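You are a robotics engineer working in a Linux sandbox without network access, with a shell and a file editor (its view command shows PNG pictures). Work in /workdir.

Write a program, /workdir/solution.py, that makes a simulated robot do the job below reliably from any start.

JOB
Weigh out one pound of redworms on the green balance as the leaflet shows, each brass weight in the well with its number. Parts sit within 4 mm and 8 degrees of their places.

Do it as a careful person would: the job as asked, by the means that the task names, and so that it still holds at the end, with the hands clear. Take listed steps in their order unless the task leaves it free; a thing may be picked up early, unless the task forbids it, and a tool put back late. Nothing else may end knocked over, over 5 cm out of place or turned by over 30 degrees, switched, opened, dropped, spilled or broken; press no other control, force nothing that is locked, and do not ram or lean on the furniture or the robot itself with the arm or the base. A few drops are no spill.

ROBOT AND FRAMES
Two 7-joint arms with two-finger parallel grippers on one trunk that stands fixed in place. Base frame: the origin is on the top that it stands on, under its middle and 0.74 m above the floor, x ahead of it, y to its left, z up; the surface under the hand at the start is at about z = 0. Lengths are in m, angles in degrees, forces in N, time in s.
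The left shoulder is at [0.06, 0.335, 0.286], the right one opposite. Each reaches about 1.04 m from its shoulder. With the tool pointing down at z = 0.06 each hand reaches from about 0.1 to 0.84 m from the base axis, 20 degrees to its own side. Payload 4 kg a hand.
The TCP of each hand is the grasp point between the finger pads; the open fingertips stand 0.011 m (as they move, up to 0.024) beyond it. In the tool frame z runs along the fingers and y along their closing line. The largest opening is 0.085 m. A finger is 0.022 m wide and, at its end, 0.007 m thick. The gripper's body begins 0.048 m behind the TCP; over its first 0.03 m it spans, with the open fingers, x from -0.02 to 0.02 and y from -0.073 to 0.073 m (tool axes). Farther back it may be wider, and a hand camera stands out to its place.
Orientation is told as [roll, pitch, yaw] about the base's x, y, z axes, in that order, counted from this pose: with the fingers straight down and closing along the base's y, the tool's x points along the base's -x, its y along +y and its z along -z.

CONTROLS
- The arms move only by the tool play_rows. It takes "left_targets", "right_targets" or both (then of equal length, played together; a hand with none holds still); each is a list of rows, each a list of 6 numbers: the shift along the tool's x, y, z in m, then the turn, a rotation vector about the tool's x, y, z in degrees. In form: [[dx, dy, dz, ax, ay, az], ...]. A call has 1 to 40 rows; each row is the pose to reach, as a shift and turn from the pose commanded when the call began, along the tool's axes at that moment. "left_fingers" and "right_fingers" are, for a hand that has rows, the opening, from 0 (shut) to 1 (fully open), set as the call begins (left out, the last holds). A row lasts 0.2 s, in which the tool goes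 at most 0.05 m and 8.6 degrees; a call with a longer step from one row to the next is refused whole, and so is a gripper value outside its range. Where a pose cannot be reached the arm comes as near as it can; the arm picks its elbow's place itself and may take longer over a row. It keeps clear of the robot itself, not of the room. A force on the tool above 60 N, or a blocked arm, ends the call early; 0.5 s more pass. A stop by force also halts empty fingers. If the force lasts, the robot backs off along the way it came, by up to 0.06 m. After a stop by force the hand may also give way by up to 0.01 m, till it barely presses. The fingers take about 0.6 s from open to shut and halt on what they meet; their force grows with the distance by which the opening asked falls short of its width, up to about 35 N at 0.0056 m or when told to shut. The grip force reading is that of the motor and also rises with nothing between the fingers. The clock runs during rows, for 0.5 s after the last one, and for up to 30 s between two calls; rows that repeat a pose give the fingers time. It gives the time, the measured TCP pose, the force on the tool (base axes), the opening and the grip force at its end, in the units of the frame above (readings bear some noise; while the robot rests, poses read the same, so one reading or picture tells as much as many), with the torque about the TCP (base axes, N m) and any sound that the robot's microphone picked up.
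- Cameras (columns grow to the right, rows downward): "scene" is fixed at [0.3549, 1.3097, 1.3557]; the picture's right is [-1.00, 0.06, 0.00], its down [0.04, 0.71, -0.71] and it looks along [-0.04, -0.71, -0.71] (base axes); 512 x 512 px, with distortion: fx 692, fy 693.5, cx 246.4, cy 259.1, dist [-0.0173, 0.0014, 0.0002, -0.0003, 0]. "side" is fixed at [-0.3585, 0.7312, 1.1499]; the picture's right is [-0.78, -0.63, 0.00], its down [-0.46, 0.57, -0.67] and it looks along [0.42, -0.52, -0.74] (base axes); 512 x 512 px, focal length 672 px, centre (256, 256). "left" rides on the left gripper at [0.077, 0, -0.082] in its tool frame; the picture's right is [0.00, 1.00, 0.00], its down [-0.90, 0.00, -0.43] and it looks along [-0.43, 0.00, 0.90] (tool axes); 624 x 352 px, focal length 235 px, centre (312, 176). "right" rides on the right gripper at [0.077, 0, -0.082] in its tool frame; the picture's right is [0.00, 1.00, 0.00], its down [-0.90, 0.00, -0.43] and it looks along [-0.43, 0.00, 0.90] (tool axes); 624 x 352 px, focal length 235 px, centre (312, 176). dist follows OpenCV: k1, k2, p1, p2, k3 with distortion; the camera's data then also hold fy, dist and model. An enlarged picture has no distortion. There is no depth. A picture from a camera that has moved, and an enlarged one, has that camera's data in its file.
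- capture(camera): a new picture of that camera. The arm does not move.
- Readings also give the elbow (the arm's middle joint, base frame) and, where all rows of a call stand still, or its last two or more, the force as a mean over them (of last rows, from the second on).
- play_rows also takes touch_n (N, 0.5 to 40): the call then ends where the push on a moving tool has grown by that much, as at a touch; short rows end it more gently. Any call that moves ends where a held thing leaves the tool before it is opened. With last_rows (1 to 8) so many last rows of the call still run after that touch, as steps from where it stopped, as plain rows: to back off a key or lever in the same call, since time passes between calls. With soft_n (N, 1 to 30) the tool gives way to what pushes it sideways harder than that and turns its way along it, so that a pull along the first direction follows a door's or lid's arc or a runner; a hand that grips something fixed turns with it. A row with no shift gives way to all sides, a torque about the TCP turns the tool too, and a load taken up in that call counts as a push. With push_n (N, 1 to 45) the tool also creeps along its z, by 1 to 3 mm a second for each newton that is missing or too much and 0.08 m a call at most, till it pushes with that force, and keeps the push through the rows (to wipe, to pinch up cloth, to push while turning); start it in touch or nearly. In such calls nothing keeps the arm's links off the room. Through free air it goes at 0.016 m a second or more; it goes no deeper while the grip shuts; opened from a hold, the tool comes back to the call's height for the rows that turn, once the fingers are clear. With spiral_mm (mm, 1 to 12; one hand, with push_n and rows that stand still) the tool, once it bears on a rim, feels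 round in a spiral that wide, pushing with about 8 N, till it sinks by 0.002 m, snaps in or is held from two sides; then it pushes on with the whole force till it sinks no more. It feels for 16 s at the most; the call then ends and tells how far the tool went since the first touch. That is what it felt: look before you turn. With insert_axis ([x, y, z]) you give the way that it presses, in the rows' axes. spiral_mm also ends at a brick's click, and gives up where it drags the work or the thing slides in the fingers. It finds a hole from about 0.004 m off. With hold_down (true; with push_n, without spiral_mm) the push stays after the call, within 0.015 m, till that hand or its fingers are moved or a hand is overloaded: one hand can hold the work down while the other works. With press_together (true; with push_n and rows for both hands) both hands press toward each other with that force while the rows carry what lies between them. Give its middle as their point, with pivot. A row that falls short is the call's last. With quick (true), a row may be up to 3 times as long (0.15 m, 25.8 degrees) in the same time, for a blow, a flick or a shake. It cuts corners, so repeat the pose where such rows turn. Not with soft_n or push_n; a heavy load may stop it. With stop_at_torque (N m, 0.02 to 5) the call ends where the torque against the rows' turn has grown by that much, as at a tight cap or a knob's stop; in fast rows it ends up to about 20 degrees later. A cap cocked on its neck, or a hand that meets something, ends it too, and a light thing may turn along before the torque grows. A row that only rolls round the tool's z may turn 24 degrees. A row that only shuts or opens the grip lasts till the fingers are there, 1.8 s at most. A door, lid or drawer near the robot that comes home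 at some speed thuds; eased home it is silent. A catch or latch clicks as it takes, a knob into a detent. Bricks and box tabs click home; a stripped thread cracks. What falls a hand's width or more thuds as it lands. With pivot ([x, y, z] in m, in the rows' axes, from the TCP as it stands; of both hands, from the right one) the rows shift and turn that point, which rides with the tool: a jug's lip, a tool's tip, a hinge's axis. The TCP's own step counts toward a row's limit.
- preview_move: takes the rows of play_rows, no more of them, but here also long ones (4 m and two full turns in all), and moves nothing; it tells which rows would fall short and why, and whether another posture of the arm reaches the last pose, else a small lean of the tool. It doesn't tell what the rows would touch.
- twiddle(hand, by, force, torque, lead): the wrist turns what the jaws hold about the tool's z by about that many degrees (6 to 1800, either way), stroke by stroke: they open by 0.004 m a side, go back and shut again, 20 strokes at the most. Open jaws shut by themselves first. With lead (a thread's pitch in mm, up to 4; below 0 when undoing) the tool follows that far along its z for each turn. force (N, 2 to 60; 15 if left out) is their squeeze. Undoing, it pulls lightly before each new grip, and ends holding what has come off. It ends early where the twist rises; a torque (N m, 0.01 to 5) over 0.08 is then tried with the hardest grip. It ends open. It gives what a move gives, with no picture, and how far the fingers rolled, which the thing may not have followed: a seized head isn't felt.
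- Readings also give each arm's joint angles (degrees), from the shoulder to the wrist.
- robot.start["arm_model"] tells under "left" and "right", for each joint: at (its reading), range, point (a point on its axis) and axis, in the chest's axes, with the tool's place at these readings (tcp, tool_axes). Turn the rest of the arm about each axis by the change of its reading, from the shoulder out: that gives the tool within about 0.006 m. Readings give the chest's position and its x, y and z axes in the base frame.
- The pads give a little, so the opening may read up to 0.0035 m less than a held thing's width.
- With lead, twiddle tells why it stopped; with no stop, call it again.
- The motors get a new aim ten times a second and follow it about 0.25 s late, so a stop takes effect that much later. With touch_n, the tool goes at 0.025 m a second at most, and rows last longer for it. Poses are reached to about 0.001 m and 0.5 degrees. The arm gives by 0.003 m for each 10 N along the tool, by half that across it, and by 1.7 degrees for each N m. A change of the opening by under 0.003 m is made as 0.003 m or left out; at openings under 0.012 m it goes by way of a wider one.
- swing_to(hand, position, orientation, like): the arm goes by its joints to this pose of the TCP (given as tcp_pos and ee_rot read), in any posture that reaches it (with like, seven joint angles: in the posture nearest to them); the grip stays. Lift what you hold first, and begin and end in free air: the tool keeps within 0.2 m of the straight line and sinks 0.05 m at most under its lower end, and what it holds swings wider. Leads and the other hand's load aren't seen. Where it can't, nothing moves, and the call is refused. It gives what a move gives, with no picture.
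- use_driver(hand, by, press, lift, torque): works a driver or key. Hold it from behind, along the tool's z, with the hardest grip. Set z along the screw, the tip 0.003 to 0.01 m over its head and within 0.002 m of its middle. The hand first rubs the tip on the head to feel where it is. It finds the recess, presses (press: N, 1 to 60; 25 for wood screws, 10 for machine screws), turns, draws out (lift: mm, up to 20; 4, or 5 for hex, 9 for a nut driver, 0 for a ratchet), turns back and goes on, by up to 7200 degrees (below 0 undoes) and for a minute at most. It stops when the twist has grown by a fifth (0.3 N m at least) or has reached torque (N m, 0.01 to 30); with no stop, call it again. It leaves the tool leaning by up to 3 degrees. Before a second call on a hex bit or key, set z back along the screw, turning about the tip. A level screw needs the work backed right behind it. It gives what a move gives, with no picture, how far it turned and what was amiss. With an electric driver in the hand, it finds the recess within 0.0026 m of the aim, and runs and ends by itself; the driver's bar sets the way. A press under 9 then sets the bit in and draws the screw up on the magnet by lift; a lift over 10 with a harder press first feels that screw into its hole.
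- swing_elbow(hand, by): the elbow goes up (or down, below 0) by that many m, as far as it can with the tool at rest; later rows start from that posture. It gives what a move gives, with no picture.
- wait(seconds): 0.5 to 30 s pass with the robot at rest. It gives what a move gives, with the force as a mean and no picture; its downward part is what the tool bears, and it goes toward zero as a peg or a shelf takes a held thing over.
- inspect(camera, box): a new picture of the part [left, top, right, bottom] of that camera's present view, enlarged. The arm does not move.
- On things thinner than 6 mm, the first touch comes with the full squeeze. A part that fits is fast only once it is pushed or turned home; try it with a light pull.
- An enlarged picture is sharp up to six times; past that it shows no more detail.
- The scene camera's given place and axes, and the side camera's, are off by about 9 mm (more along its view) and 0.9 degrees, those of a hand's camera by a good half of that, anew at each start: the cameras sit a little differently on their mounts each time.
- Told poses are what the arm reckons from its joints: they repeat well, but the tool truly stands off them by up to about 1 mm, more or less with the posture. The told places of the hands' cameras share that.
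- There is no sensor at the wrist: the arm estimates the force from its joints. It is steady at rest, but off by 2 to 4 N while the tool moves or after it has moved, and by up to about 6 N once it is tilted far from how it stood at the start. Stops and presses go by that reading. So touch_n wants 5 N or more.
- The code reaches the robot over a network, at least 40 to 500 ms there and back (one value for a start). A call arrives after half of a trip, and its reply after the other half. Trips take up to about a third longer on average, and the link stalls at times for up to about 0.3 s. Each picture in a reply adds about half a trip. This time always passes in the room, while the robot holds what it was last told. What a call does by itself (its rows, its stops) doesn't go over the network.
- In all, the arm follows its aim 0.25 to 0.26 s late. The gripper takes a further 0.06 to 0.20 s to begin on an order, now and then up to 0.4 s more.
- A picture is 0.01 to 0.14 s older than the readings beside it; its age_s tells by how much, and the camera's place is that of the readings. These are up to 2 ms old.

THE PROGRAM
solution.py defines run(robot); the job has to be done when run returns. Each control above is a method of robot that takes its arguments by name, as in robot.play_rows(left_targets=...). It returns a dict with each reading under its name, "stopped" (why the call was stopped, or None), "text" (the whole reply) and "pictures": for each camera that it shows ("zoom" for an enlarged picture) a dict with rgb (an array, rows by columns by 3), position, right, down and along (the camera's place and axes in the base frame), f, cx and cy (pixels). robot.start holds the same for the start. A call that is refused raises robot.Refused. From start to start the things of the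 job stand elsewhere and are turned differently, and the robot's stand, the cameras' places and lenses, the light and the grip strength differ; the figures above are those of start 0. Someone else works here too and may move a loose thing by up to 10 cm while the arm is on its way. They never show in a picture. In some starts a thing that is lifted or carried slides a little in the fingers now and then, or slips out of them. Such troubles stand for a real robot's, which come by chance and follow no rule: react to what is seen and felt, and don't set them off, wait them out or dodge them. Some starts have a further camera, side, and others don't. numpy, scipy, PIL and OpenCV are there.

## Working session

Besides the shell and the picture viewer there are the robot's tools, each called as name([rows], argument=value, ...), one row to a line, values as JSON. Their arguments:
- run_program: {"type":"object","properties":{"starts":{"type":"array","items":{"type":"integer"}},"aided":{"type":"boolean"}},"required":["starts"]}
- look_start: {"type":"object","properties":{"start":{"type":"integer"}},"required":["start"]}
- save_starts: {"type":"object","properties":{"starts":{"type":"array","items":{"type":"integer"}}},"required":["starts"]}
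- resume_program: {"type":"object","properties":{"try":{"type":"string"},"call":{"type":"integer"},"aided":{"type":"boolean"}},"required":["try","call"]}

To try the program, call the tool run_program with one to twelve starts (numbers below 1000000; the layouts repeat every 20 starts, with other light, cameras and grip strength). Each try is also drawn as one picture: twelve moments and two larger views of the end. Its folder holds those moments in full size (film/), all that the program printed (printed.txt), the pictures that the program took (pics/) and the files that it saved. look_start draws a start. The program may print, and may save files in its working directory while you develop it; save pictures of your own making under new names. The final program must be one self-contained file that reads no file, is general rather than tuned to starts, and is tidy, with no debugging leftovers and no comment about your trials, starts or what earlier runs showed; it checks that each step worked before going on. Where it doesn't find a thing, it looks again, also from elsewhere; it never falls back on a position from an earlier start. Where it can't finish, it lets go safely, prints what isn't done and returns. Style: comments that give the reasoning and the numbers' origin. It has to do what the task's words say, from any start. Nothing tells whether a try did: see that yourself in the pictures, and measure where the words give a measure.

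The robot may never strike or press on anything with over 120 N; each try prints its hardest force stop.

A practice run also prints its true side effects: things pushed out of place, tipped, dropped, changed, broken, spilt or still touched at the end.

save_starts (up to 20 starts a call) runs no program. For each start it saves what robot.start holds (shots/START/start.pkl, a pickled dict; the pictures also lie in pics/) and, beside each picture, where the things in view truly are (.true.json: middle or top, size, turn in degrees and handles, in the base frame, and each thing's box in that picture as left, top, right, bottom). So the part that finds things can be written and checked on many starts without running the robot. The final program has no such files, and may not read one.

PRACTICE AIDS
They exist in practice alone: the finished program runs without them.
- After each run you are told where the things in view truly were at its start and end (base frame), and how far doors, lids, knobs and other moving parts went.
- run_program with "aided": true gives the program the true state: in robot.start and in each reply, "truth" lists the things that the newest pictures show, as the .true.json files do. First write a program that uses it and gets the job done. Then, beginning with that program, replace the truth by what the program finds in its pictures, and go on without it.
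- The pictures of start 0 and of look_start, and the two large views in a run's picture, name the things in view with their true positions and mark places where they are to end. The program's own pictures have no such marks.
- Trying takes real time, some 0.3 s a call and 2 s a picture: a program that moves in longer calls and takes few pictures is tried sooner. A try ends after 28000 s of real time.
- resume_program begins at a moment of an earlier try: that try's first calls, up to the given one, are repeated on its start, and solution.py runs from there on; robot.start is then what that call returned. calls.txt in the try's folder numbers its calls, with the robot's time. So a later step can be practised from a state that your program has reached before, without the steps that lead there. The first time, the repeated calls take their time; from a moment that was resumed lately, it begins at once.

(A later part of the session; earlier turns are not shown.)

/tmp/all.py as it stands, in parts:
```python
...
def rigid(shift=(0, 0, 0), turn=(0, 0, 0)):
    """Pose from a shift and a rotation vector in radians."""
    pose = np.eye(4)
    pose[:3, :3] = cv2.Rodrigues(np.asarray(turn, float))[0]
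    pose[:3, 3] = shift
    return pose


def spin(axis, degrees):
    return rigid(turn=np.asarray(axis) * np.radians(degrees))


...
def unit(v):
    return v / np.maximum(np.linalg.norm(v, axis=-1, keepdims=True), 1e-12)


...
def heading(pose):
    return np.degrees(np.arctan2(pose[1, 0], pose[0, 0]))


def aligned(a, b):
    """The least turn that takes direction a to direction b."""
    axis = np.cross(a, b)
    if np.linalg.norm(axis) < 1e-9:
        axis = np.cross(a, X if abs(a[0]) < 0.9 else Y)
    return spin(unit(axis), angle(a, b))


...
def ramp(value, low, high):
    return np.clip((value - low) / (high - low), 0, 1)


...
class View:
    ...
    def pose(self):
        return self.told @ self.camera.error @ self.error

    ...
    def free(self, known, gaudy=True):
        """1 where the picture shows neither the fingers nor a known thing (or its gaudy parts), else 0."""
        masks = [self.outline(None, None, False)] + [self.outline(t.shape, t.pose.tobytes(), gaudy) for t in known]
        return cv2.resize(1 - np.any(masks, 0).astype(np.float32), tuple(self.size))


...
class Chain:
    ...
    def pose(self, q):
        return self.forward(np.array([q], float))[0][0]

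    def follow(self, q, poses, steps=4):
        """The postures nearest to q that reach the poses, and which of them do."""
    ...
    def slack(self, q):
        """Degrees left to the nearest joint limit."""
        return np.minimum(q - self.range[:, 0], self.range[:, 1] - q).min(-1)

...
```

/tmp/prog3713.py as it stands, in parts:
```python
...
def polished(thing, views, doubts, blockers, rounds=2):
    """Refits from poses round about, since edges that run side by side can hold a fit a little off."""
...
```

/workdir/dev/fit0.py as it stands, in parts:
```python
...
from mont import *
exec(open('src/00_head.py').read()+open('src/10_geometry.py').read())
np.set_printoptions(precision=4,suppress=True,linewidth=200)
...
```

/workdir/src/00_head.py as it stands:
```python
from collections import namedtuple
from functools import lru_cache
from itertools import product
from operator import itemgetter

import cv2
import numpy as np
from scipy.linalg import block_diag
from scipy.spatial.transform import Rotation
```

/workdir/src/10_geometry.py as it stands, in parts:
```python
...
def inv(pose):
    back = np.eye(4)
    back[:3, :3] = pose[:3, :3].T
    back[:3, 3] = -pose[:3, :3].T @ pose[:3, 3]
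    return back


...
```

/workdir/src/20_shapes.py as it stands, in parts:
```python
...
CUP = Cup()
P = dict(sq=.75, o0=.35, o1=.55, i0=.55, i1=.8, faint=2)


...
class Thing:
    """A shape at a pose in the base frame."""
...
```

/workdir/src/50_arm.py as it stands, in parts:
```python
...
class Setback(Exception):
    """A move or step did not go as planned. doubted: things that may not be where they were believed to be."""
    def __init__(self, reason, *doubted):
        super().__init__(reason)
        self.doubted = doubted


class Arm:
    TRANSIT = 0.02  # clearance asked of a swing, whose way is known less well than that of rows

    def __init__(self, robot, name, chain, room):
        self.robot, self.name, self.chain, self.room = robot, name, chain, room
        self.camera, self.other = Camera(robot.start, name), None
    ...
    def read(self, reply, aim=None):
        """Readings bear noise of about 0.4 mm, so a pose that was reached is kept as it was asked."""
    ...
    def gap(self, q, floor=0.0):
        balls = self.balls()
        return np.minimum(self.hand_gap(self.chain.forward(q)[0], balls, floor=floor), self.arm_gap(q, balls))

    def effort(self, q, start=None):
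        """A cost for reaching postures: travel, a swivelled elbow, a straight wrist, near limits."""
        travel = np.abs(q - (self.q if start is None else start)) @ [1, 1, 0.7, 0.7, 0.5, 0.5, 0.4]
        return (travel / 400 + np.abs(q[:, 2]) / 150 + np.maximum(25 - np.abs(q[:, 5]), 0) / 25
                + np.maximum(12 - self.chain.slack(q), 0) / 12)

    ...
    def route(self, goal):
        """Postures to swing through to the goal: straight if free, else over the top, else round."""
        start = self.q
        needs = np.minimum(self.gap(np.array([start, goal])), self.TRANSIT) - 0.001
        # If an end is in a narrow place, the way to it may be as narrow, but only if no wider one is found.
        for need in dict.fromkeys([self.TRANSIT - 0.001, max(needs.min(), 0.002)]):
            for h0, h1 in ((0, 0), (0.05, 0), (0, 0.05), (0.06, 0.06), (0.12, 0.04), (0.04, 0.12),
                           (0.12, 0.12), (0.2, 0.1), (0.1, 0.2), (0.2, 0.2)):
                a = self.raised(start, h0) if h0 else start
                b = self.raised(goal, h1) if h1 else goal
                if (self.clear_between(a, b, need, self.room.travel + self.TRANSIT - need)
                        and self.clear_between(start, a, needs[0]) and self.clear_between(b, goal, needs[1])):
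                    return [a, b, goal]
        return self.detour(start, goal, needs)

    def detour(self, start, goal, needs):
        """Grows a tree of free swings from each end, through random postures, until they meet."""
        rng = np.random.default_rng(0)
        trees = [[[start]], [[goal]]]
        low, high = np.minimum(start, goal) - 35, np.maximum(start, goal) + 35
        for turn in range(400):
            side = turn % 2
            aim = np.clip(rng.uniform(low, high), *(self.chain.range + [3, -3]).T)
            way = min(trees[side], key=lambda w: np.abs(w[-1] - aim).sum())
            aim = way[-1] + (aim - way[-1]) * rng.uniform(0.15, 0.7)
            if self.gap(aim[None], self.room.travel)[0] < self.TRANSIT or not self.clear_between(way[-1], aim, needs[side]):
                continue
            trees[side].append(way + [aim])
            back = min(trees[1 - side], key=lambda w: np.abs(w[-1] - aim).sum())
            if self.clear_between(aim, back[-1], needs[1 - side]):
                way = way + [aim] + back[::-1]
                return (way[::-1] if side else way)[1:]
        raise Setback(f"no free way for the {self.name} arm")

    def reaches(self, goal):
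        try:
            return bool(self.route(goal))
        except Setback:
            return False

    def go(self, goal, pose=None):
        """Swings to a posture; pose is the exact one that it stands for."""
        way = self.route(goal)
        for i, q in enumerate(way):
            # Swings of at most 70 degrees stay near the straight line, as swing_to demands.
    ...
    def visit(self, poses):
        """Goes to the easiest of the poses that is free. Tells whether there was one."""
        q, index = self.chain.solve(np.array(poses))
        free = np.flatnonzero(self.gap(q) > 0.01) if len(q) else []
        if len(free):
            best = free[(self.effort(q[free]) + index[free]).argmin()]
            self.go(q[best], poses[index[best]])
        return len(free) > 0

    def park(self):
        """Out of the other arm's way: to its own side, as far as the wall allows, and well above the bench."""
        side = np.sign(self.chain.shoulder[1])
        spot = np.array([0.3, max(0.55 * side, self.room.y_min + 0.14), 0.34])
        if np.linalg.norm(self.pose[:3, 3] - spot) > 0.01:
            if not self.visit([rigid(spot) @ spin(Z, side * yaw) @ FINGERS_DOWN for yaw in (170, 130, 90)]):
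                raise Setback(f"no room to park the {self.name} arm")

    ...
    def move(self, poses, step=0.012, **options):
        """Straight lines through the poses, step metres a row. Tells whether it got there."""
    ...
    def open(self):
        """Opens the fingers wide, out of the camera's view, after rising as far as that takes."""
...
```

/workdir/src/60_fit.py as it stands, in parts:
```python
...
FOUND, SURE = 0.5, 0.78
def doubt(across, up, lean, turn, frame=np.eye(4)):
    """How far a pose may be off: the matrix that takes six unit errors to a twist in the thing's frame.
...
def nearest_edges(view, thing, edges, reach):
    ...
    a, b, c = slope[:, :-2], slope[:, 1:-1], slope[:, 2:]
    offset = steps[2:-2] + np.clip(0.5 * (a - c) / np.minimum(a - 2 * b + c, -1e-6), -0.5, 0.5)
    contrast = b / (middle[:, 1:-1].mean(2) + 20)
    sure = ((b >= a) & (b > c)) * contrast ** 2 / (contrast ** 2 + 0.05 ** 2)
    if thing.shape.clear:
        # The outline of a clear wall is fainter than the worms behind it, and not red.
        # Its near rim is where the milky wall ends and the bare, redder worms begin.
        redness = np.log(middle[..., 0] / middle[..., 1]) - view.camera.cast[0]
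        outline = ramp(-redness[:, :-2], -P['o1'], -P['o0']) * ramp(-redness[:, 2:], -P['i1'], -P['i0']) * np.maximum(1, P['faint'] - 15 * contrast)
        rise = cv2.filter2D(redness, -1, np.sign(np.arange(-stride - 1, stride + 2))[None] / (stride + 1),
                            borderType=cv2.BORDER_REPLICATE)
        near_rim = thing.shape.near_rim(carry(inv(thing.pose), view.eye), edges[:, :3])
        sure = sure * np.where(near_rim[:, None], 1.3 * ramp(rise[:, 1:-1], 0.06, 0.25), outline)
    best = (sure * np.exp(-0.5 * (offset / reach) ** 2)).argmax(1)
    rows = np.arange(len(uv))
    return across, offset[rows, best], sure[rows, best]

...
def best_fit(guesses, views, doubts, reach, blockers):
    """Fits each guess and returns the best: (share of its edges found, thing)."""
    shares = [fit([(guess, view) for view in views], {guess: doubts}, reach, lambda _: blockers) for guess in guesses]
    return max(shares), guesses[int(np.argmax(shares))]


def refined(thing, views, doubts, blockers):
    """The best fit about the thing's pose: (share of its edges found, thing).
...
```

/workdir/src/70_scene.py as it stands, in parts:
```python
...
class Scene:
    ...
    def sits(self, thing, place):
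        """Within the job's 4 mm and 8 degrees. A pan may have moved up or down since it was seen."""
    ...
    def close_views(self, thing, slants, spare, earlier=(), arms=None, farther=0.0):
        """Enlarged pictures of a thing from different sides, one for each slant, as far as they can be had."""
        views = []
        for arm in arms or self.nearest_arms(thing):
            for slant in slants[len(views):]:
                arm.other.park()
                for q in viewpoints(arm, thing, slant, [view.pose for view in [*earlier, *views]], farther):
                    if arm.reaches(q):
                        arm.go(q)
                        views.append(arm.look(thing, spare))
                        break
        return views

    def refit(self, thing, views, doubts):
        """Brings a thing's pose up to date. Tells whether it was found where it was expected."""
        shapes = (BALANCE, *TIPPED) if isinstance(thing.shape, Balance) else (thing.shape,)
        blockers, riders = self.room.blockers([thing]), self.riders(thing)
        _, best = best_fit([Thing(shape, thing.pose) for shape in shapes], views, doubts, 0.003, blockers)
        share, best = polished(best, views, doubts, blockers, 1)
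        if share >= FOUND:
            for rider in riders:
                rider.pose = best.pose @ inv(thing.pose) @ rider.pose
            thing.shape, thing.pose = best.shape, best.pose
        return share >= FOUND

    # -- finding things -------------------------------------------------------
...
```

View /workdir/start0/pics/000_scene.png

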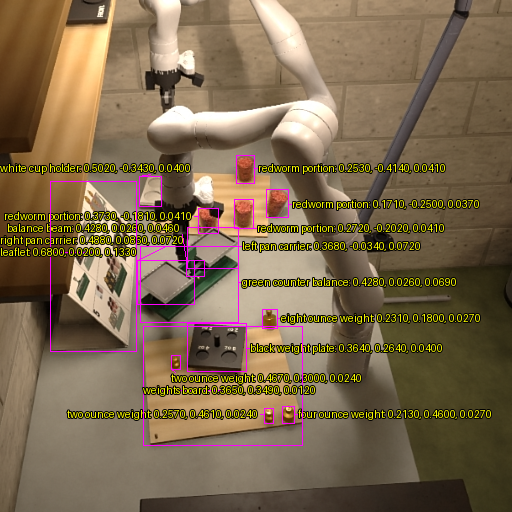

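```bash
cd /workdir; cut -c1-230 runs/007_start13/diag.txt | sed -n 14,175p
```

```text
[ 94  389.2s] refit ok  0.75 green bal at(345.0,22.1,70.0) tilt 0.0 yaw -179.0 moved(-0.1,-0.8,1.0) 0.1deg views [94] | err(3.0,-0.9,1.0) true tilt 0 yaw -179.0
[ 96  394.0s] refit ok  0.89 black wei at(397.9,341.2,40.3) tilt 0.4 yaw -79.5 moved(-0.2,-0.3,0.1) 0.5deg views [96] | err(-0.1,-0.8,0.3) true tilt 0 yaw -79.0
[ 97  397.0s]    rows left 5 {'left_fingers': 0.329} tcp (398.4,341.7,139.6) F [1.7, -1.7, 0.5] w 0.0276 g 0.1
[ 98  400.6s]    rows left 7 {'touch_n': 7} tcp (397.8,341.3,69.2) F [1.6, 0.0, 0.1] w 0.0276 g 0.1
[ 99  402.5s]    rows left 5 {'left_fingers': 0.0} tcp (398.2,341.1,70.3) F [2.7, -2.0, 1.4] w 0.0139 g 26.8
[100  405.4s]    rows left 11 {} tcp (397.3,340.9,154.7) F [2.2, -0.6, -1.9] w 0.0139 g 27.2
[101  405.4s] refit ok  0.90 black wei at(397.6,340.7,124.5) tilt 0.2 yaw -79.5 moved(0.3,0.4,-0.2) 0.5deg views [101] | err(-0.4,-0.3,0.5) true tilt 0 yaw -79.0
[101  405.4s] gauge slid (0.3,-0.4,0.2) [-0.3 -0.2  0.4] lag (0.3,-1.1,-0.6)
[105  413.5s] refit ok  0.88 black wei at(426.7,23.3,188.5) tilt 0.5 yaw -179.0 moved(0.4,-0.1,0.1) 0.5deg views [105] | err(-0.3,-0.7,0.5) true tilt 0 yaw -179.0
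[105  413.5s] gauge slid (-0.0,-0.4,-0.1) [-0.5  0.2 -0.2] lag (-0.3,-0.5,-0.5)
[106  417.7s]    rows left 6 {'touch_n': 7} tcp (426.3,24.1,153.0) F [2.2, -0.9, -0.4] w 0.0139 g 26.8
[107  417.7s] refit ok  0.86 black wei at(426.3,23.4,123.3) tilt 0.5 yaw -179.0 moved(-0.3,-0.0,-0.1) 0.5deg views [107] | err(0.3,-0.6,0.3) true tilt 1 yaw -179.0
[107  417.7s] gauge slid (0.1,0.3,0.1) [ 0.5 -0.2  0. ] lag (-0.4,-0.9,-0.2)
[108  420.5s]    rows left 6 {'touch_n': 7} tcp (427.7,24.4,137.4) F [2.7, -0.1, 0.3] w 0.0139 g 26.7
[109  420.5s] refit ok  0.86 black wei at(427.6,23.8,107.6) tilt 0.1 yaw -179.1 moved(-0.1,0.0,-0.0) 0.2deg views [109] | err(-0.4,-0.2,0.6) true tilt 0 yaw -179.0
[109  420.5s] gauge slid (-0.0,0.1,0.0) [ 0.1 -0.   0.1] lag (0.0,-0.3,-0.0)
[110  423.3s]    rows left 5 {'left_fingers': 0.247} tcp (427.7,24.2,137.7) F [2.7, -0.1, 1.9] w 0.0211 g 0.0
[111  425.8s]    rows left 9 {} tcp (426.9,24.6,207.5) F [1.2, -0.2, -0.1] w 0.0211 g 0.1
[112  428.1s]    rows left 5 {'left_fingers': 1.0} tcp (426.9,24.6,207.4) F [1.3, -0.1, -0.2] w 0.0848 g 0.0
[113  428.1s] refit ok  0.88 black wei at(427.4,23.7,103.9) tilt 0.2 yaw -179.1 moved(-0.2,-0.1,-3.7) 0.3deg views [113] | err(-0.6,-0.3,-0.1) true tilt 0 yaw -179.0
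[116  436.4s] PLAN (2s) right white cup at(448.8,-311.1,40.2) tilt 0.2 yaw 71.1 cost 0.62 hold lean 0 z 60 w 14 open 28 final True goal(257.0,20.6,78.0)
[119  444.2s] refit ok  0.81 green bal at(345.5,23.3,69.2) tilt 0.0 yaw -178.8 moved(0.6,1.2,-0.8) 0.2deg views [119] | err(3.5,0.3,0.2) true tilt 0 yaw -179.0
[121  448.7s] refit ok  0.91 white cup at(448.8,-310.6,40.3) tilt 0.1 yaw 71.2 moved(-0.0,0.4,0.1) 0.2deg views [121] | err(0.8,0.4,0.3) true tilt 0 yaw -109.0
[122  451.7s]    rows right 5 {'right_fingers': 0.329} tcp (448.4,-310.5,139.3) F [-0.2, 1.4, -0.5] w 0.0276 g 0.1
[123  455.2s]    rows right 7 {'touch_n': 7} tcp (448.1,-311.1,70.3) F [0.4, 0.5, 1.5] w 0.0276 g 0.1
[124  457.2s]    rows right 5 {'right_fingers': 0.0} tcp (447.9,-311.1,70.2) F [-0.3, 0.8, 1.4] w 0.0139 g 26.8
[125  460.1s]    rows right 11 {} tcp (448.8,-311.4,155.2) F [0.2, -0.1, -1.7] w 0.0139 g 26.6
[126  460.1s] refit ok  0.93 white cup at(449.3,-311.3,125.4) tilt 0.0 yaw 71.1 moved(0.2,-0.8,-0.3) 0.4deg views [126] | err(0.3,-0.3,0.4) true tilt 0 yaw -109.0
[126  460.1s] gauge slid (-0.7,0.5,0.3) [-0.1  0.1  0.3] lag (-1.0,-0.3,0.0)
[130  467.6s] refit ok  0.89 white cup at(258.0,22.2,190.8) tilt 0.2 yaw 91.2 moved(0.1,0.0,0.0) 0.1deg views [130] | err(1.0,0.2,-0.2) true tilt 0 yaw -89.0
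[130  467.6s] gauge slid (0.0,0.1,-0.0) [-0.  -0.  -0.1] lag (-0.8,-0.3,-0.4)
[131  471.8s]    rows right 6 {'touch_n': 7} tcp (256.5,21.5,155.0) F [0.1, 0.2, -1.2] w 0.0139 g 26.9
[132  471.8s] refit ok  0.89 white cup at(257.4,21.5,125.6) tilt 0.2 yaw 91.1 moved(0.0,-0.0,0.0) 0.0deg views [132] | err(0.4,-0.5,0.6) true tilt 0 yaw -89.0
[132  471.8s] gauge slid (-0.0,0.0,-0.0) [ 0. -0.  0.] lag (-1.0,-0.1,-0.1)
[133  474.5s]    rows right 6 {'touch_n': 7} tcp (256.6,21.2,140.0) F [0.9, -1.2, 0.7] w 0.0139 g 27.0
[134  474.5s] refit ok  0.90 white cup at(257.5,21.4,110.2) tilt 0.3 yaw 91.6 moved(0.0,-0.0,-0.0) 0.1deg views [134] | err(0.5,0.4,0.2) true tilt 0 yaw -88.0
[134  474.5s] gauge slid (-0.0,0.0,0.0) [ 0.  -0.1  0. ] lag (-0.9,-0.2,0.4)
[135  477.2s]    rows right 5 {'right_fingers': 0.247} tcp (256.7,21.2,140.0) F [0.8, -1.3, 0.4] w 0.0208 g 0.1
[136  479.8s]    rows right 9 {} tcp (257.7,21.0,209.9) F [-0.7, 0.4, -1.1] w 0.0208 g 0.0
[137  482.1s]    rows right 5 {'right_fingers': 1.0} tcp (257.6,21.0,209.5) F [-0.7, 0.3, -0.9] w 0.0848 g 0.0
[138  482.1s] refit ok  0.89 white cup at(257.5,21.3,110.6) tilt 0.1 yaw 91.6 moved(-0.0,-0.1,0.4) 0.3deg views [138] | err(0.5,0.3,0.6) true tilt 0 yaw -88.0
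[140  488.8s] PLAN (3s) left 2 oz weig at(341.7,466.3,23.7) tilt 0.0 yaw 0.0 cost 0.54 hold lean 0 z 42 w 16 open 30 final True goal(395.3,56.6,88.1)
[143  496.6s] refit ok  0.89 black wei at(427.5,23.5,104.2) tilt 0.1 yaw -179.0 moved(-0.5,-1.8,1.0) 0.3deg views [143] | err(-0.5,-0.5,0.2) true tilt 0 yaw -179.0
[145  501.4s] refit ok  0.79 2 oz weig at(341.3,466.4,22.4) tilt 1.2 yaw 0.8 moved(-0.5,0.2,-1.3) 1.4deg views [145] | err(-0.7,0.4,-1.6) true tilt 0 yaw -87.0
[146  504.6s]    rows left 5 {'left_fingers': 0.351} tcp (341.7,466.1,121.1) F [2.5, -0.1, 0.7] w 0.0295 g 0.0
[147  508.1s]    rows left 6 {'touch_n': 7} tcp (340.9,467.3,48.9) F [2.8, 0.1, 0.8] w 0.0295 g 0.1
[148  510.3s]    rows left 5 {'left_fingers': 0.0} tcp (341.0,467.4,49.2) F [2.8, -0.2, 0.6] w 0.0156 g 27.0
[149  513.2s]    rows left 11 {} tcp (340.1,467.5,134.4) F [1.9, 0.1, -1.2] w 0.0156 g 26.8
[150  513.2s] refit ok  0.82 2 oz weig at(341.4,466.5,109.6) tilt 1.5 yaw -1.3 moved(1.2,-0.0,2.8) 3.0deg views [150] | err(0.4,-0.5,0.6) true tilt 1 yaw -87.0
[150  513.2s] gauge slid (1.1,-0.5,-2.8) [-1.5 -1.3  2.3] lag (-0.1,-1.2,-0.4)
[153  519.5s] refit ok  0.80 2 oz weig at(394.1,55.0,183.1) tilt 0.6 yaw -74.1 moved(0.1,0.0,-0.2) 0.6deg views [153] | err(0.1,0.0,1.1) true tilt 1 yaw -160.0
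[153  519.5s] gauge slid (-0.0,-0.0,0.2) [0.4 0.4 0.2] lag (0.0,-0.8,-0.5)
[154  523.7s]    rows left 6 {'touch_n': 7} tcp (394.9,56.5,142.6) F [1.4, 0.3, 0.8] w 0.0156 g 26.5
[155  523.7s] refit ok  0.83 2 oz weig at(394.9,54.4,118.5) tilt 0.9 yaw -74.6 moved(-0.1,-0.3,0.5) 1.1deg views [155] | err(-0.1,-0.6,1.5) true tilt 1 yaw -160.0
[155  523.7s] gauge slid (0.3,0.1,-0.5) [-0.5 -0.8  0.6] lag (-0.1,-0.7,-0.3)
[156  523.7s] refit ok  0.89 black wei at(427.5,23.6,104.2) tilt 0.2 yaw -179.0 moved(0.1,0.1,0.0) 0.1deg views [156] | err(-0.5,-0.4,0.2) true tilt 0 yaw -179.0
[157  527.7s] STOPPED play_rows stopped in row 7 (left hand): the force on the tool changed by as much as was asked; the commanded pose now lies on the row's line, as far along as the tool got
[157  527.7s]    rows left 7 {'touch_n': 7} tcp (394.5,57.0,128.9) F [1.1, -0.2, 2.6] w 0.0156 g 26.7
[158  527.7s] refit ok  0.78 2 oz weig at(394.8,53.8,105.6) tilt 2.8 yaw -76.5 moved(-0.0,-0.7,1.0) 3.8deg views [158] | err(-0.2,-1.2,1.6) true tilt 1 yaw -160.0
[158  527.7s] gauge slid (0.7,-0.1,-1.0) [2.9 0.5 2.5] lag (-0.2,-0.3,-0.3)
[159  529.9s]    rows left 4 {} tcp (394.4,57.4,141.6) F [0.9, 0.5, 0.5] w 0.0156 g 26.9
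[160  530.9s]    rows left 1 {'touch_n': 7} tcp (395.5,57.8,141.1) F [2.5, 1.0, -0.2] w 0.0156 g 26.8
[161  530.9s] refit ok  0.81 2 oz weig at(394.6,55.7,117.1) tilt 3.0 yaw -71.0 moved(-0.0,0.6,-0.9) 4.4deg views [161] | err(-0.4,-0.3,1.1) true tilt 2 yaw -157.0
[161  530.9s] gauge slid (-0.6,0.1,0.9) [-3.  -0.6 -3.2] lag (-0.1,-0.9,-0.1)
[162  530.9s] refit ok  0.89 black wei at(427.7,23.8,104.4) tilt 0.2 yaw -179.0 moved(0.1,0.2,0.3) 0.4deg views [162] | err(-0.3,-0.2,0.4) true tilt 0 yaw -179.0
[163  534.2s]    rows left 6 {'touch_n': 7} tcp (395.9,57.5,128.8) F [0.2, 1.2, 5.3] w 0.0156 g 26.6
[164  534.2s] refit ok  0.81 2 oz weig at(395.7,54.5,105.4) tilt 0.9 yaw -77.5 moved(-0.2,-0.4,0.7) 3.8deg views [164] | err(-0.3,-1.5,1.4) true tilt 1 yaw -160.0
[164  534.2s] gauge slid (0.5,0.1,-0.7) [-0.6  0.8  3.7] lag (-0.4,0.2,2.2)
[165  536.5s]    rows left 4 {} tcp (395.5,58.1,138.6) F [1.8, -0.1, 0.1] w 0.0156 g 26.9
[166  537.6s]    rows left 1 {'touch_n': 7} tcp (394.8,58.9,139.7) F [1.4, -1.3, -0.3] w 0.0156 g 26.7
[167  537.6s] refit ok  0.82 2 oz weig at(395.3,56.3,115.1) tilt 1.4 yaw -76.1 moved(0.2,0.8,-1.1) 2.5deg views [167] | err(0.3,-0.7,1.1) true tilt 2 yaw -156.0
[167  537.6s] gauge slid (-0.8,-0.1,1.1) [1.  0.1 2.3] lag (0.0,-0.2,0.3)
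[168  537.6s] refit ok  0.88 black wei at(427.6,23.7,104.4) tilt 0.2 yaw -179.1 moved(-0.0,-0.1,-0.0) 0.1deg views [168] | err(-0.4,-0.3,0.4) true tilt 0 yaw -179.0
[169  541.3s] STOPPED play_rows stopped in row 6 (left hand): the force on the tool changed by as much as was asked; the commanded pose now lies on the row's line, as far along as the tool got
[169  541.3s]    rows left 6 {'touch_n': 7} tcp (395.8,57.1,129.0) F [1.7, -0.1, 2.1] w 0.0156 g 27.0
[170  541.3s] refit ok  0.80 2 oz weig at(395.7,55.2,103.9) tilt 2.1 yaw -78.0 moved(-0.3,0.1,-0.4) 4.2deg views [170] | err(-0.3,-0.8,-0.1) true tilt 1 yaw -155.0
[170  541.3s] gauge slid (-0.0,0.3,0.4) [-1.4  1.7  3.6] lag (-0.3,-0.6,-0.2)
[171  543.9s]    rows left 5 {'left_fingers': 0.269} tcp (395.8,57.1,129.0) F [1.7, 0.0, 1.6] w 0.0223 g 0.2
[172  546.4s]    rows left 9 {} tcp (394.8,58.4,198.4) F [0.9, 0.4, -0.1] w 0.0223 g 0.0
[173  548.7s]    rows left 5 {'left_fingers': 1.0} tcp (394.9,58.5,198.1) F [1.0, 0.5, -0.2] w 0.0852 g 0.0
[174  548.7s] refit ok  0.90 black wei at(427.4,23.9,104.3) tilt 0.3 yaw -179.1 moved(-0.2,0.2,-0.2) 0.2deg views [174] | err(-0.6,-0.1,0.3) true tilt 0 yaw -179.0
[175  548.7s] refit ok  0.79 2 oz weig at(396.2,55.2,104.3) tilt 0.8 yaw -77.7 moved(0.7,-0.2,0.7) 2.1deg views [175] | err(0.2,-0.8,0.3) true tilt 0 yaw -155.0
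[175  548.7s] PLAN (1s) left 2 oz weig at(275.4,439.1,23.7) tilt 0.0 yaw -0.0 cost 0.65 hold lean 15 z 42 w 16 open 30 final True goal(458.9,56.3,89.0)
[177  552.5s] refit ok  0.89 black wei at(427.6,23.3,104.3) tilt 0.4 yaw -179.1 moved(0.2,-0.6,0.1) 0.4deg views [177] | err(-0.4,-0.7,0.3) true tilt 0 yaw -179.0
[179  557.3s] refit ok  0.86 2 oz weig at(275.5,439.1,24.0) tilt 0.6 yaw 1.7 moved(0.1,-0.0,0.3) 1.8deg views [179] | err(-0.5,-0.9,0.0) true tilt 0 yaw -67.0
[180  560.1s]    rows left 5 {'left_fingers': 0.351} tcp (297.2,445.0,118.7) F [2.3, -0.4, 0.2] w 0.0295 g 0.2
[181  563.6s]    rows left 7 {'touch_n': 7} tcp (278.9,441.6,51.5) F [1.0, 0.2, 2.1] w 0.0295 g 0.0
[182  565.9s]    rows left 5 {'left_fingers': 0.0} tcp (279.0,441.5,51.9) F [1.3, 0.0, 2.1] w 0.0161 g 27.5
[183  568.8s]    rows left 11 {} tcp (296.4,445.5,134.5) F [1.6, -0.2, -1.7] w 0.0161 g 27.1
[184  568.8s] refit ok  0.86 2 oz weig at(292.9,444.2,107.6) tilt 2.8 yaw 0.8 moved(0.5,0.5,0.8) 3.6deg views [184] | err(-0.1,-0.8,0.6) true tilt 2 yaw -67.0
[184  568.8s] gauge slid (0.4,-0.4,-0.9) [-2.9 -1.6  1.4] lag (0.2,-1.0,-0.0)
[187  576.5s] refit ok  0.84 2 oz weig at(459.3,54.9,183.5) tilt 0.4 yaw 45.3 moved(0.2,0.3,0.2) 0.7deg views [187] | err(0.3,-0.1,1.5) true tilt 1 yaw -22.0
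[187  576.5s] gauge slid (0.3,-0.0,-0.3) [0.2 0.5 0.4] lag (0.8,-0.7,-0.7)
[188  580.7s]    rows left 6 {'touch_n': 7} tcp (461.5,58.6,144.4) F [1.9, 0.0, 0.8] w 0.0161 g 27.0
[189  580.7s] refit ok  0.82 2 oz weig at(458.8,56.2,117.9) tilt 0.4 yaw 44.8 moved(0.0,-0.0,-0.0) 1.3deg views [189] | err(-0.2,0.2,0.9) true tilt 1 yaw -22.0
[189  580.7s] gauge slid (0.0,0.0,0.0) [ 0.2 -0.1  1.2] lag (0.7,-0.6,-0.4)
[190  580.7s] refit ok  0.87 black wei at(427.4,23.5,104.4) tilt 0.4 yaw -179.1 moved(-0.2,0.2,0.0) 0.1deg views [190] | err(-0.6,-0.5,0.4) true tilt 0 yaw -179.0
[191  584.1s]    rows left 6 {'touch_n': 7} tcp (461.7,58.3,131.5) F [0.8, 1.2, 5.1] w 0.0161 g 26.8
[192  584.1s] refit ok  0.81 2 oz weig at(457.8,54.5,103.8) tilt 2.4 yaw 45.6 moved(-1.2,-1.5,-1.1) 2.7deg views [192] | err(-1.2,-1.5,0.8) true tilt 0 yaw -21.0
[192  584.1s] gauge slid (-1.5,-0.3,1.5) [ 2.3 -1.3 -0.2] lag (1.2,-0.6,2.4)
[193  587.5s]    rows left 5 {'left_fingers': 0.272} tcp (461.8,58.3,131.5) F [1.4, 0.6, 0.7] w 0.0228 g 0.1
[194  590.0s]    rows left 9 {} tcp (472.1,71.9,197.2) F [1.5, 0.5, 0.2] w 0.0228 g 0.0
[195  592.4s]    rows left 5 {'left_fingers': 1.0} tcp (471.9,71.7,196.8) F [1.5, 0.6, 0.3] w 0.0852 g 0.1
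[196  592.4s] refit ok  0.90 black wei at(427.4,23.8,104.5) tilt 0.3 yaw -179.2 moved(0.1,0.3,0.1) 0.5deg views [196] | err(-0.6,-0.2,0.5) true tilt 0 yaw -179.0
[197  592.4s] refit ok  0.79 2 oz weig at(458.3,54.4,103.0) tilt 2.3 yaw 45.8 moved(0.4,-0.3,-1.3) 2.1deg views [197] | err(-0.7,-1.6,-1.0) true tilt 0 yaw -20.0
[197  592.4s] PLAN (4s) left 8 oz weig at(216.7,485.5,30.4) tilt 0.0 yaw 0.0 cost 1.00 hold lean 15 z 58 w 16 open 30 final True goal(459.8,-7.7,89.2)
[199  598.7s] refit ok  0.86 black wei at(427.4,23.7,104.5) tilt 0.1 yaw -179.0 moved(-0.0,-0.1,0.1) 0.3deg views [199] | err(-0.6,-0.3,0.5) true tilt 0 yaw -179.0
[202  605.6s] refit ok  0.85 8 oz weig at(216.1,485.4,31.0) tilt 0.8 yaw -0.5 moved(-0.6,-0.2,0.6) 1.0deg views [202] | err(0.1,-0.6,-0.0) true tilt 0 yaw 5.0
[203  609.1s]    rows left 5 {'left_fingers': 0.351} tcp (232.7,501.6,134.3) F [2.1, 0.4, 0.8] w 0.0295 g 0.1
[204  612.6s]    rows left 6 {'touch_n': 7} tcp (218.9,488.4,67.4) F [1.9, -0.2, 1.3] w 0.0295 g 0.1
[205  614.8s]    rows left 5 {'left_fingers': 0.0} tcp (219.1,488.5,67.7) F [2.2, -0.2, 1.4] w 0.0156 g 26.9
[206  617.7s]    rows left 11 {} tcp (231.6,501.4,149.7) F [1.5, 0.7, -1.6] w 0.0156 g 26.9
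[207  617.7s] refit ok  0.88 8 oz weig at(229.3,498.4,114.0) tilt 0.9 yaw -0.4 moved(0.4,0.9,0.7) 1.2deg views [207] | err(0.3,-0.6,1.0) true tilt 1 yaw 5.0
[207  617.7s] gauge slid (0.7,-0.4,-0.9) [-0.9 -0.7 -0. ] lag (0.1,-0.6,-0.2)
[211  626.7s] refit ok  0.84 8 oz weig at(459.8,-9.4,190.2) tilt 1.6 yaw 16.0 moved(-0.3,-0.6,-0.7) 1.7deg views [211] | err(-0.2,-1.4,0.2) true tilt 0 yaw 22.0
[211  626.7s] gauge slid (-0.5,0.0,0.8) [ 0.2  1.7 -0.2] lag (0.9,-0.4,-0.2)
[212  630.9s]    rows left 6 {'touch_n': 7} tcp (462.9,-2.5,160.6) F [2.2, 0.6, -1.0] w 0.0156 g 26.7
[213  630.9s] refit ok  0.83 8 oz weig at(460.4,-6.8,124.7) tilt 0.8 yaw 17.2 moved(0.1,0.2,0.1) 1.3deg views [213] | err(-0.6,-0.8,0.7) true tilt 1 yaw 22.0
[213  630.9s] gauge slid (0.2,0.0,-0.2) [-0.5  0.3 -1.1] lag (0.6,-0.2,-0.3)
[214  630.9s] refit ok  0.88 black wei at(427.3,23.8,104.5) tilt 0.2 yaw -179.2 moved(-0.1,0.1,-0.0) 0.2deg views [214] | err(-0.7,-0.2,0.5) true tilt 0 yaw -179.0
[215  634.3s]    rows left 6 {'touch_n': 7} tcp (463.1,-3.5,147.4) F [0.3, -0.3, 3.3] w 0.0156 g 27.1
[216  634.3s] refit ok  0.80 8 oz weig at(459.9,-8.2,111.3) tilt 0.5 yaw 16.0 moved(-0.1,0.1,0.1) 0.5deg views [216] | err(-0.1,-1.2,0.3) true tilt 1 yaw 20.0
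[216  634.3s] gauge slid (0.1,-0.1,-0.1) [ 0.2 -0.  -0.4] lag (1.6,-0.8,1.5)
[217  637.5s]    rows left 5 {'left_fingers': 0.269} tcp (463.2,-3.4,147.4) F [2.0, 0.1, 0.7] w 0.0223 g 0.0
[218  640.1s]    rows left 9 {} tcp (474.7,14.1,212.0) F [1.2, 0.3, 0.2] w 0.0223 g 0.0
[219  642.5s]    rows left 5 {'left_fingers': 1.0} tcp (474.4,13.4,212.1) F [1.2, 0.3, -0.1] w 0.0852 g 0.1
[220  642.5s] refit ok  0.86 black wei at(426.6,23.8,104.0) tilt 0.4 yaw -179.2 moved(-0.7,-0.0,-0.5) 0.2deg views [220] | err(-1.4,-0.2,-0.0) true tilt 0 yaw -179.0
[221  642.5s] refit ok  0.76 8 oz weig at(459.2,-9.1,109.3) tilt 0.8 yaw 16.3 moved(0.1,-0.9,-1.4) 1.3deg views [221] | err(-0.8,-2.1,-0.7) true tilt 0 yaw 20.0
[221  642.5s] PLAN (6s) left 4 oz weig at(210.3,298.7,26.8) tilt 0.0 yaw 0.0 cost 1.71 hold lean 15 z 50 w 16 open 30 final True goal(395.0,-8.5,88.8)
[223  652.4s] refit ok  0.91 black wei at(427.5,23.8,104.2) tilt 0.3 yaw -179.1 moved(0.9,-0.0,0.2) 0.3deg views [223] | err(-0.5,-0.2,0.2) true tilt 0 yaw -179.0
[225  656.5s] refit ok  0.80 4 oz weig at(210.2,298.7,27.3) tilt 0.3 yaw 0.2 moved(-0.2,0.0,0.4) 0.4deg views [225] | err(-0.8,-0.3,0.3) true tilt 0 yaw 37.0
[226  659.4s]    rows left 5 {'left_fingers': 0.351} tcp (234.4,292.4,126.1) F [2.4, -0.2, 1.8] w 0.0295 g 0.0
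[227  662.9s]    rows left 6 {'touch_n': 7} tcp (216.9,297.5,59.6) F [1.1, 0.2, 1.6] w 0.0295 g 0.0
[228  664.8s]    rows left 5 {'left_fingers': 0.0} tcp (216.7,297.6,59.3) F [0.2, -0.6, 1.7] w 0.0161 g 27.2
[229  667.7s]    rows left 11 {} tcp (234.5,292.4,142.8) F [2.3, -0.6, -0.2] w 0.0161 g 27.1
[230  667.7s] refit ok  0.85 4 oz weig at(227.9,293.7,110.7) tilt 1.3 yaw 0.7 moved(0.2,0.5,0.2) 1.2deg views [230] | err(-0.1,-0.3,0.7) true tilt 0 yaw 37.0
[230  667.7s] gauge slid (0.0,-0.5,-0.2) [-0.9  0.8  0.1] lag (0.2,-1.5,0.4)
[233  675.5s] refit ok  0.81 4 oz weig at(395.6,-9.9,186.8) tilt 0.8 yaw 76.7 moved(-0.1,-0.1,-0.1) 1.2deg views [233] | err(-0.4,-0.9,0.8) true tilt 1 yaw 112.0
[233  675.5s] gauge slid (-0.1,-0.0,0.1) [ 0.3  0.5 -1.1] lag (0.9,-0.4,-0.5)
[234  679.6s]    rows left 6 {'touch_n': 7} tcp (400.6,-1.3,152.8) F [1.2, -1.0, -0.3] w 0.0161 g 27.2
[235  679.6s] refit ok  0.84 4 oz weig at(396.2,-8.2,121.0) tilt 0.7 yaw 76.8 moved(0.0,-0.1,-0.2) 0.8deg views [235] | err(-0.8,-1.2,-0.0) true tilt 1 yaw 112.0
[235  679.6s] gauge slid (-0.0,0.1,0.2) [-0.6  0.4 -0.4] lag (0.4,-0.3,-0.3)
[236  679.6s] refit ok  0.88 black wei at(427.5,23.7,104.4) tilt 0.2 yaw -179.2 moved(0.1,-0.0,0.2) 0.1deg views [236] | err(-0.5,-0.3,0.4) true tilt 0 yaw -179.0
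[237  683.2s]    rows left 6 {'touch_n': 7} tcp (400.6,-2.3,139.2) F [0.6, 1.3, 4.2] w 0.0161 g 26.6
[238  683.2s] refit ok  0.83 4 oz weig at(396.0,-9.4,107.5) tilt 0.4 yaw 76.2 moved(-0.0,0.3,0.1) 0.7deg views [238] | err(-1.0,-1.4,0.5) true tilt 2 yaw 111.0
[238  683.2s] gauge slid (0.2,-0.1,-0.2) [ 0.4  0.1 -0.5] lag (1.8,-0.9,1.3)
[239  686.2s]    rows left 5 {'left_fingers': 0.272} tcp (400.6,-2.4,139.2) F [1.5, 0.5, 1.0] w 0.0228 g 0.0
[240  688.8s]    rows left 9 {} tcp (411.3,15.1,204.2) F [2.4, 0.6, 0.5] w 0.0228 g 0.1
[241  691.1s]    rows left 5 {'left_fingers': 1.0} tcp (411.3,14.9,204.3) F [2.4, 0.6, 0.5] w 0.0852 g 0.1
[242  691.1s] refit ok  0.87 black wei at(427.3,24.1,104.4) tilt 0.1 yaw -179.1 moved(-0.2,0.4,-0.0) 0.2deg views [242] | err(-0.7,0.1,0.4) true tilt 0 yaw -179.0
[243  691.1s] refit ok  0.74 4 oz weig at(395.9,-9.5,106.7) tilt 0.4 yaw 76.5 moved(0.1,-0.4,-0.8) 0.6deg views [243] | err(-1.1,-1.5,-0.3) true tilt 0 yaw 110.0
[245  701.2s] PLAN (2s) right cup of re at(377.8,-126.9,42.6) tilt 0.0 yaw 0.0 cost 0.71 hold lean 0 z 58 w 55 open 69 final True goal(290.4,-9.8,95.6)
[248  709.0s] refit ok  0.95 white cup at(257.3,21.4,110.5) tilt 0.2 yaw 91.6 moved(-0.2,0.1,-0.1) 0.3deg views [248] | err(0.3,0.4,0.5) true tilt 0 yaw -88.0
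[250  714.4s] refit ok  0.84 cup of re at(377.8,-127.0,43.1) tilt 0.4 yaw 0.2 moved(0.0,-0.1,0.5) 0.4deg views [250] | err(0.8,1.0,2.1) true tilt 0 yaw 91.0
[251  717.0s]    rows right 5 {'right_fingers': 0.812} tcp (377.3,-126.9,136.7) F [-1.4, 0.7, -0.3] w 0.0688 g 0.1
[252  720.6s]    rows right 7 {'touch_n': 7} tcp (376.4,-128.0,67.0) F [-0.5, 0.3, 0.3] w 0.0688 g 0.0
[253  722.5s]    rows right 5 {'right_fingers': 0.0} tcp (376.4,-128.0,67.3) F [-0.4, 0.1, 0.4] w 0.0552 g 26.8
[254  725.5s]    rows right 11 {} tcp (376.1,-129.0,151.9) F [-0.5, 0.5, -0.9] w 0.0552 g 26.8
[255  725.5s] refit ok  0.72 cup of re at(377.9,-127.8,127.9) tilt 1.3 yaw -0.1 moved(0.4,-0.0,-0.5) 1.6deg views [255] | err(0.9,0.2,1.9) true tilt 0 yaw 91.0
[255  725.5s] gauge slid (0.1,0.4,0.5) [ 0.6 -1.5 -0.1] lag (-0.8,-0.2,0.4)
[258  732.4s] refit ok  0.75 cup of re at(290.5,-9.4,208.7) tilt 0.2 yaw 91.7 moved(0.2,-0.1,-0.1) 0.4deg views [258] | err(0.5,0.6,1.7) true tilt 1 yaw -177.0
[258  732.4s] gauge slid (-0.2,-0.1,0.1) [-0.1  0.2 -0.3] lag (-0.0,-0.2,-0.2)
```

```bash
cd /workdir; python - <<'EOF'
import re
def sub(f, a, b, n=1):
    s=open(f).read(); assert s.count(a)>=1, (f,a); 
    if n==1: assert s.count(a)==1, (f,a,s.count(a))
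    open(f,'w').write(s.replace(a,b))
sub('src/20_shapes.py', "P['sq']", "0.75")
sub('src/20_shapes.py', "P = dict(sq=.75, o0=.35, o1=.55, i0=.55, i1=.8, faint=2)\n", "")
sub('src/60_fit.py', "ramp(-redness[:, :-2], -P['o1'], -P['o0']) * ramp(-redness[:, 2:], -P['i1'], -P['i0']) * np.maximum(1, P['faint'] - 15 * contrast)",
    "ramp(-redness[:, :-2], -0.55, -0.35) * ramp(-redness[:, 2:], -0.75, -0.5)")

f='src/50_arm.py'
sub(f, '''        self.doubted = doubted


class Arm:''', '''        self.doubted = doubted


class NoWay(Setback):
    """A move was not begun, for want of a free way."""


class Arm:''')
sub(f, '''        start = self.q
        needs = np.minimum(self.gap(np.array([start, goal])), self.TRANSIT) - 0.001
''', '''        start = self.q
        needs = np.clip(self.gap(np.array([start, goal])), -0.002, self.TRANSIT) - 0.001
''')
sub(f, '''        raise Setback(f"no free way for the {self.name} arm")

    def reaches(self, goal):
        try:
            return bool(self.route(goal))
        except Setback:
            return False

    def go(self, goal, pose=None):
        """Swings to a posture; pose is the exact one that it stands for."""
        way = self.route(goal)
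''', '''        raise NoWay(f"no free way for the {self.name} arm")

    def escape(self, need):
        """If the clearance is less than need, makes a short straight move along which it only grows."""
        now = self.gap(self.q[None])[0]
        if now >= need:
            return
        best, goal, lengths = now, None, np.linspace(0.01, 0.15, 15)
        # Back along the fingers is the way they came; another must be clearly better to be taken.
        for way in [-self.pose[:3, 2], *unit(np.array([w for w in product((-1, 0, 1), repeat=3) if any(w)]))]:
            poses = np.array([rigid(length * way) @ self.pose for length in lengths])
            q, reached = self.chain.follow(np.tile(self.q, (len(poses), 1)), poses, 8)
            gaps = self.gap(q)
            growing = gaps > np.maximum.accumulate(np.r_[now, gaps[:-1]]) - 0.001
            merit = np.where(np.cumprod(growing & reached & (self.chain.slack(q) > 0)),
                             np.minimum(gaps, self.TRANSIT + 0.005) - 0.02 * lengths, -1)
            if merit.max() > best + 0.002:
                best, goal = merit.max(), poses[merit.argmax()]
        if goal is not None:
            self.move([goal], step=0.008)

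    def go(self, goal, pose=None):
        """Swings to a posture; pose is the exact one that it stands for."""
        self.escape(0.002)
        way = self.route(goal)
''')
sub(f, '''        free = np.flatnonzero(self.gap(q) > 0.01) if len(q) else []
        if len(free):
            best = free[(self.effort(q[free]) + index[free]).argmin()]
            self.go(q[best], poses[index[best]])
        return len(free) > 0
''', '''        free = np.flatnonzero(self.gap(q) > 0.01) if len(q) else index
        for i in free[np.argsort(self.effort(q[free]) + index[free])[:3]]:
            with suppress(NoWay):
                self.go(q[i], poses[index[i]])
                return True
        return False
''')
sub(f, '''raise Setback(f"no room to park''', '''raise NoWay(f"no room to park''')
sub('src/00_head.py', "from functools", "from contextlib import suppress\nfrom functools")

f='src/70_scene.py'
sub(f, '''                    if arm.reaches(q):
                        arm.go(q)
''', '''                    with suppress(NoWay):
                        arm.go(q)
''')
sub(f, '''        shapes = (BALANCE, *TIPPED) if isinstance(thing.shape, Balance) else (thing.shape,)
        blockers, riders = self.room.blockers([thing]), self.riders(thing)
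        _, best = best_fit([Thing(shape, thing.pose) for shape in shapes], views, doubts, 0.003, blockers)
        share, best = polished(best, views, doubts, blockers, 1)
        if share >= FOUND:
            for rider in riders:
                rider.pose = best.pose @ inv(thing.pose) @ rider.pose
            thing.shape, thing.pose = best.shape, best.pose
        return share >= FOUND
''', '''        blockers, riders, shape = self.room.blockers([thing]), self.riders(thing), thing.shape
        if isinstance(shape, Balance):
            shape = best_fit([Thing(s, thing.pose) for s in (BALANCE, *TIPPED)], views, doubts, 0.003, blockers)[1].shape
        share, best = refined(Thing(shape, thing.pose), views, doubts, blockers)
        if share >= FOUND:
            for rider in riders:
                rider.pose = best.pose @ inv(thing.pose) @ rider.pose
            thing.shape, thing.pose = best.shape, best.pose
        return share >= FOUND

    def confirm(self, thing, place, views):
        """Measures a thing that was put in its place. Tells whether it sits there, and so stands level."""
        seat = self.seat(place)
        thing.pose = seat @ spin(Z, heading(inv(seat) @ thing.pose))
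        found = self.refit(thing, views, doubt(0.0015, 0.002, 3, 0) if thing.shape.round else doubt(0.0015, 0.004, 1, 1.5))
        if found and self.sits(thing, place):
            thing.pose = thing.pose @ aligned(Z, thing.pose[2, :3])
            return True
        return False
''')
EOF
grep -n "def refit" -A3 src/70_scene.py
```

```text
101:    def refit(self, thing, views, doubts):
102-        """Brings a thing's pose up to date. Tells whether it was found where it was expected."""
103-        blockers, riders, shape = self.room.blockers([thing]), self.riders(thing), thing.shape
104-        if isinstance(shape, Balance):
```

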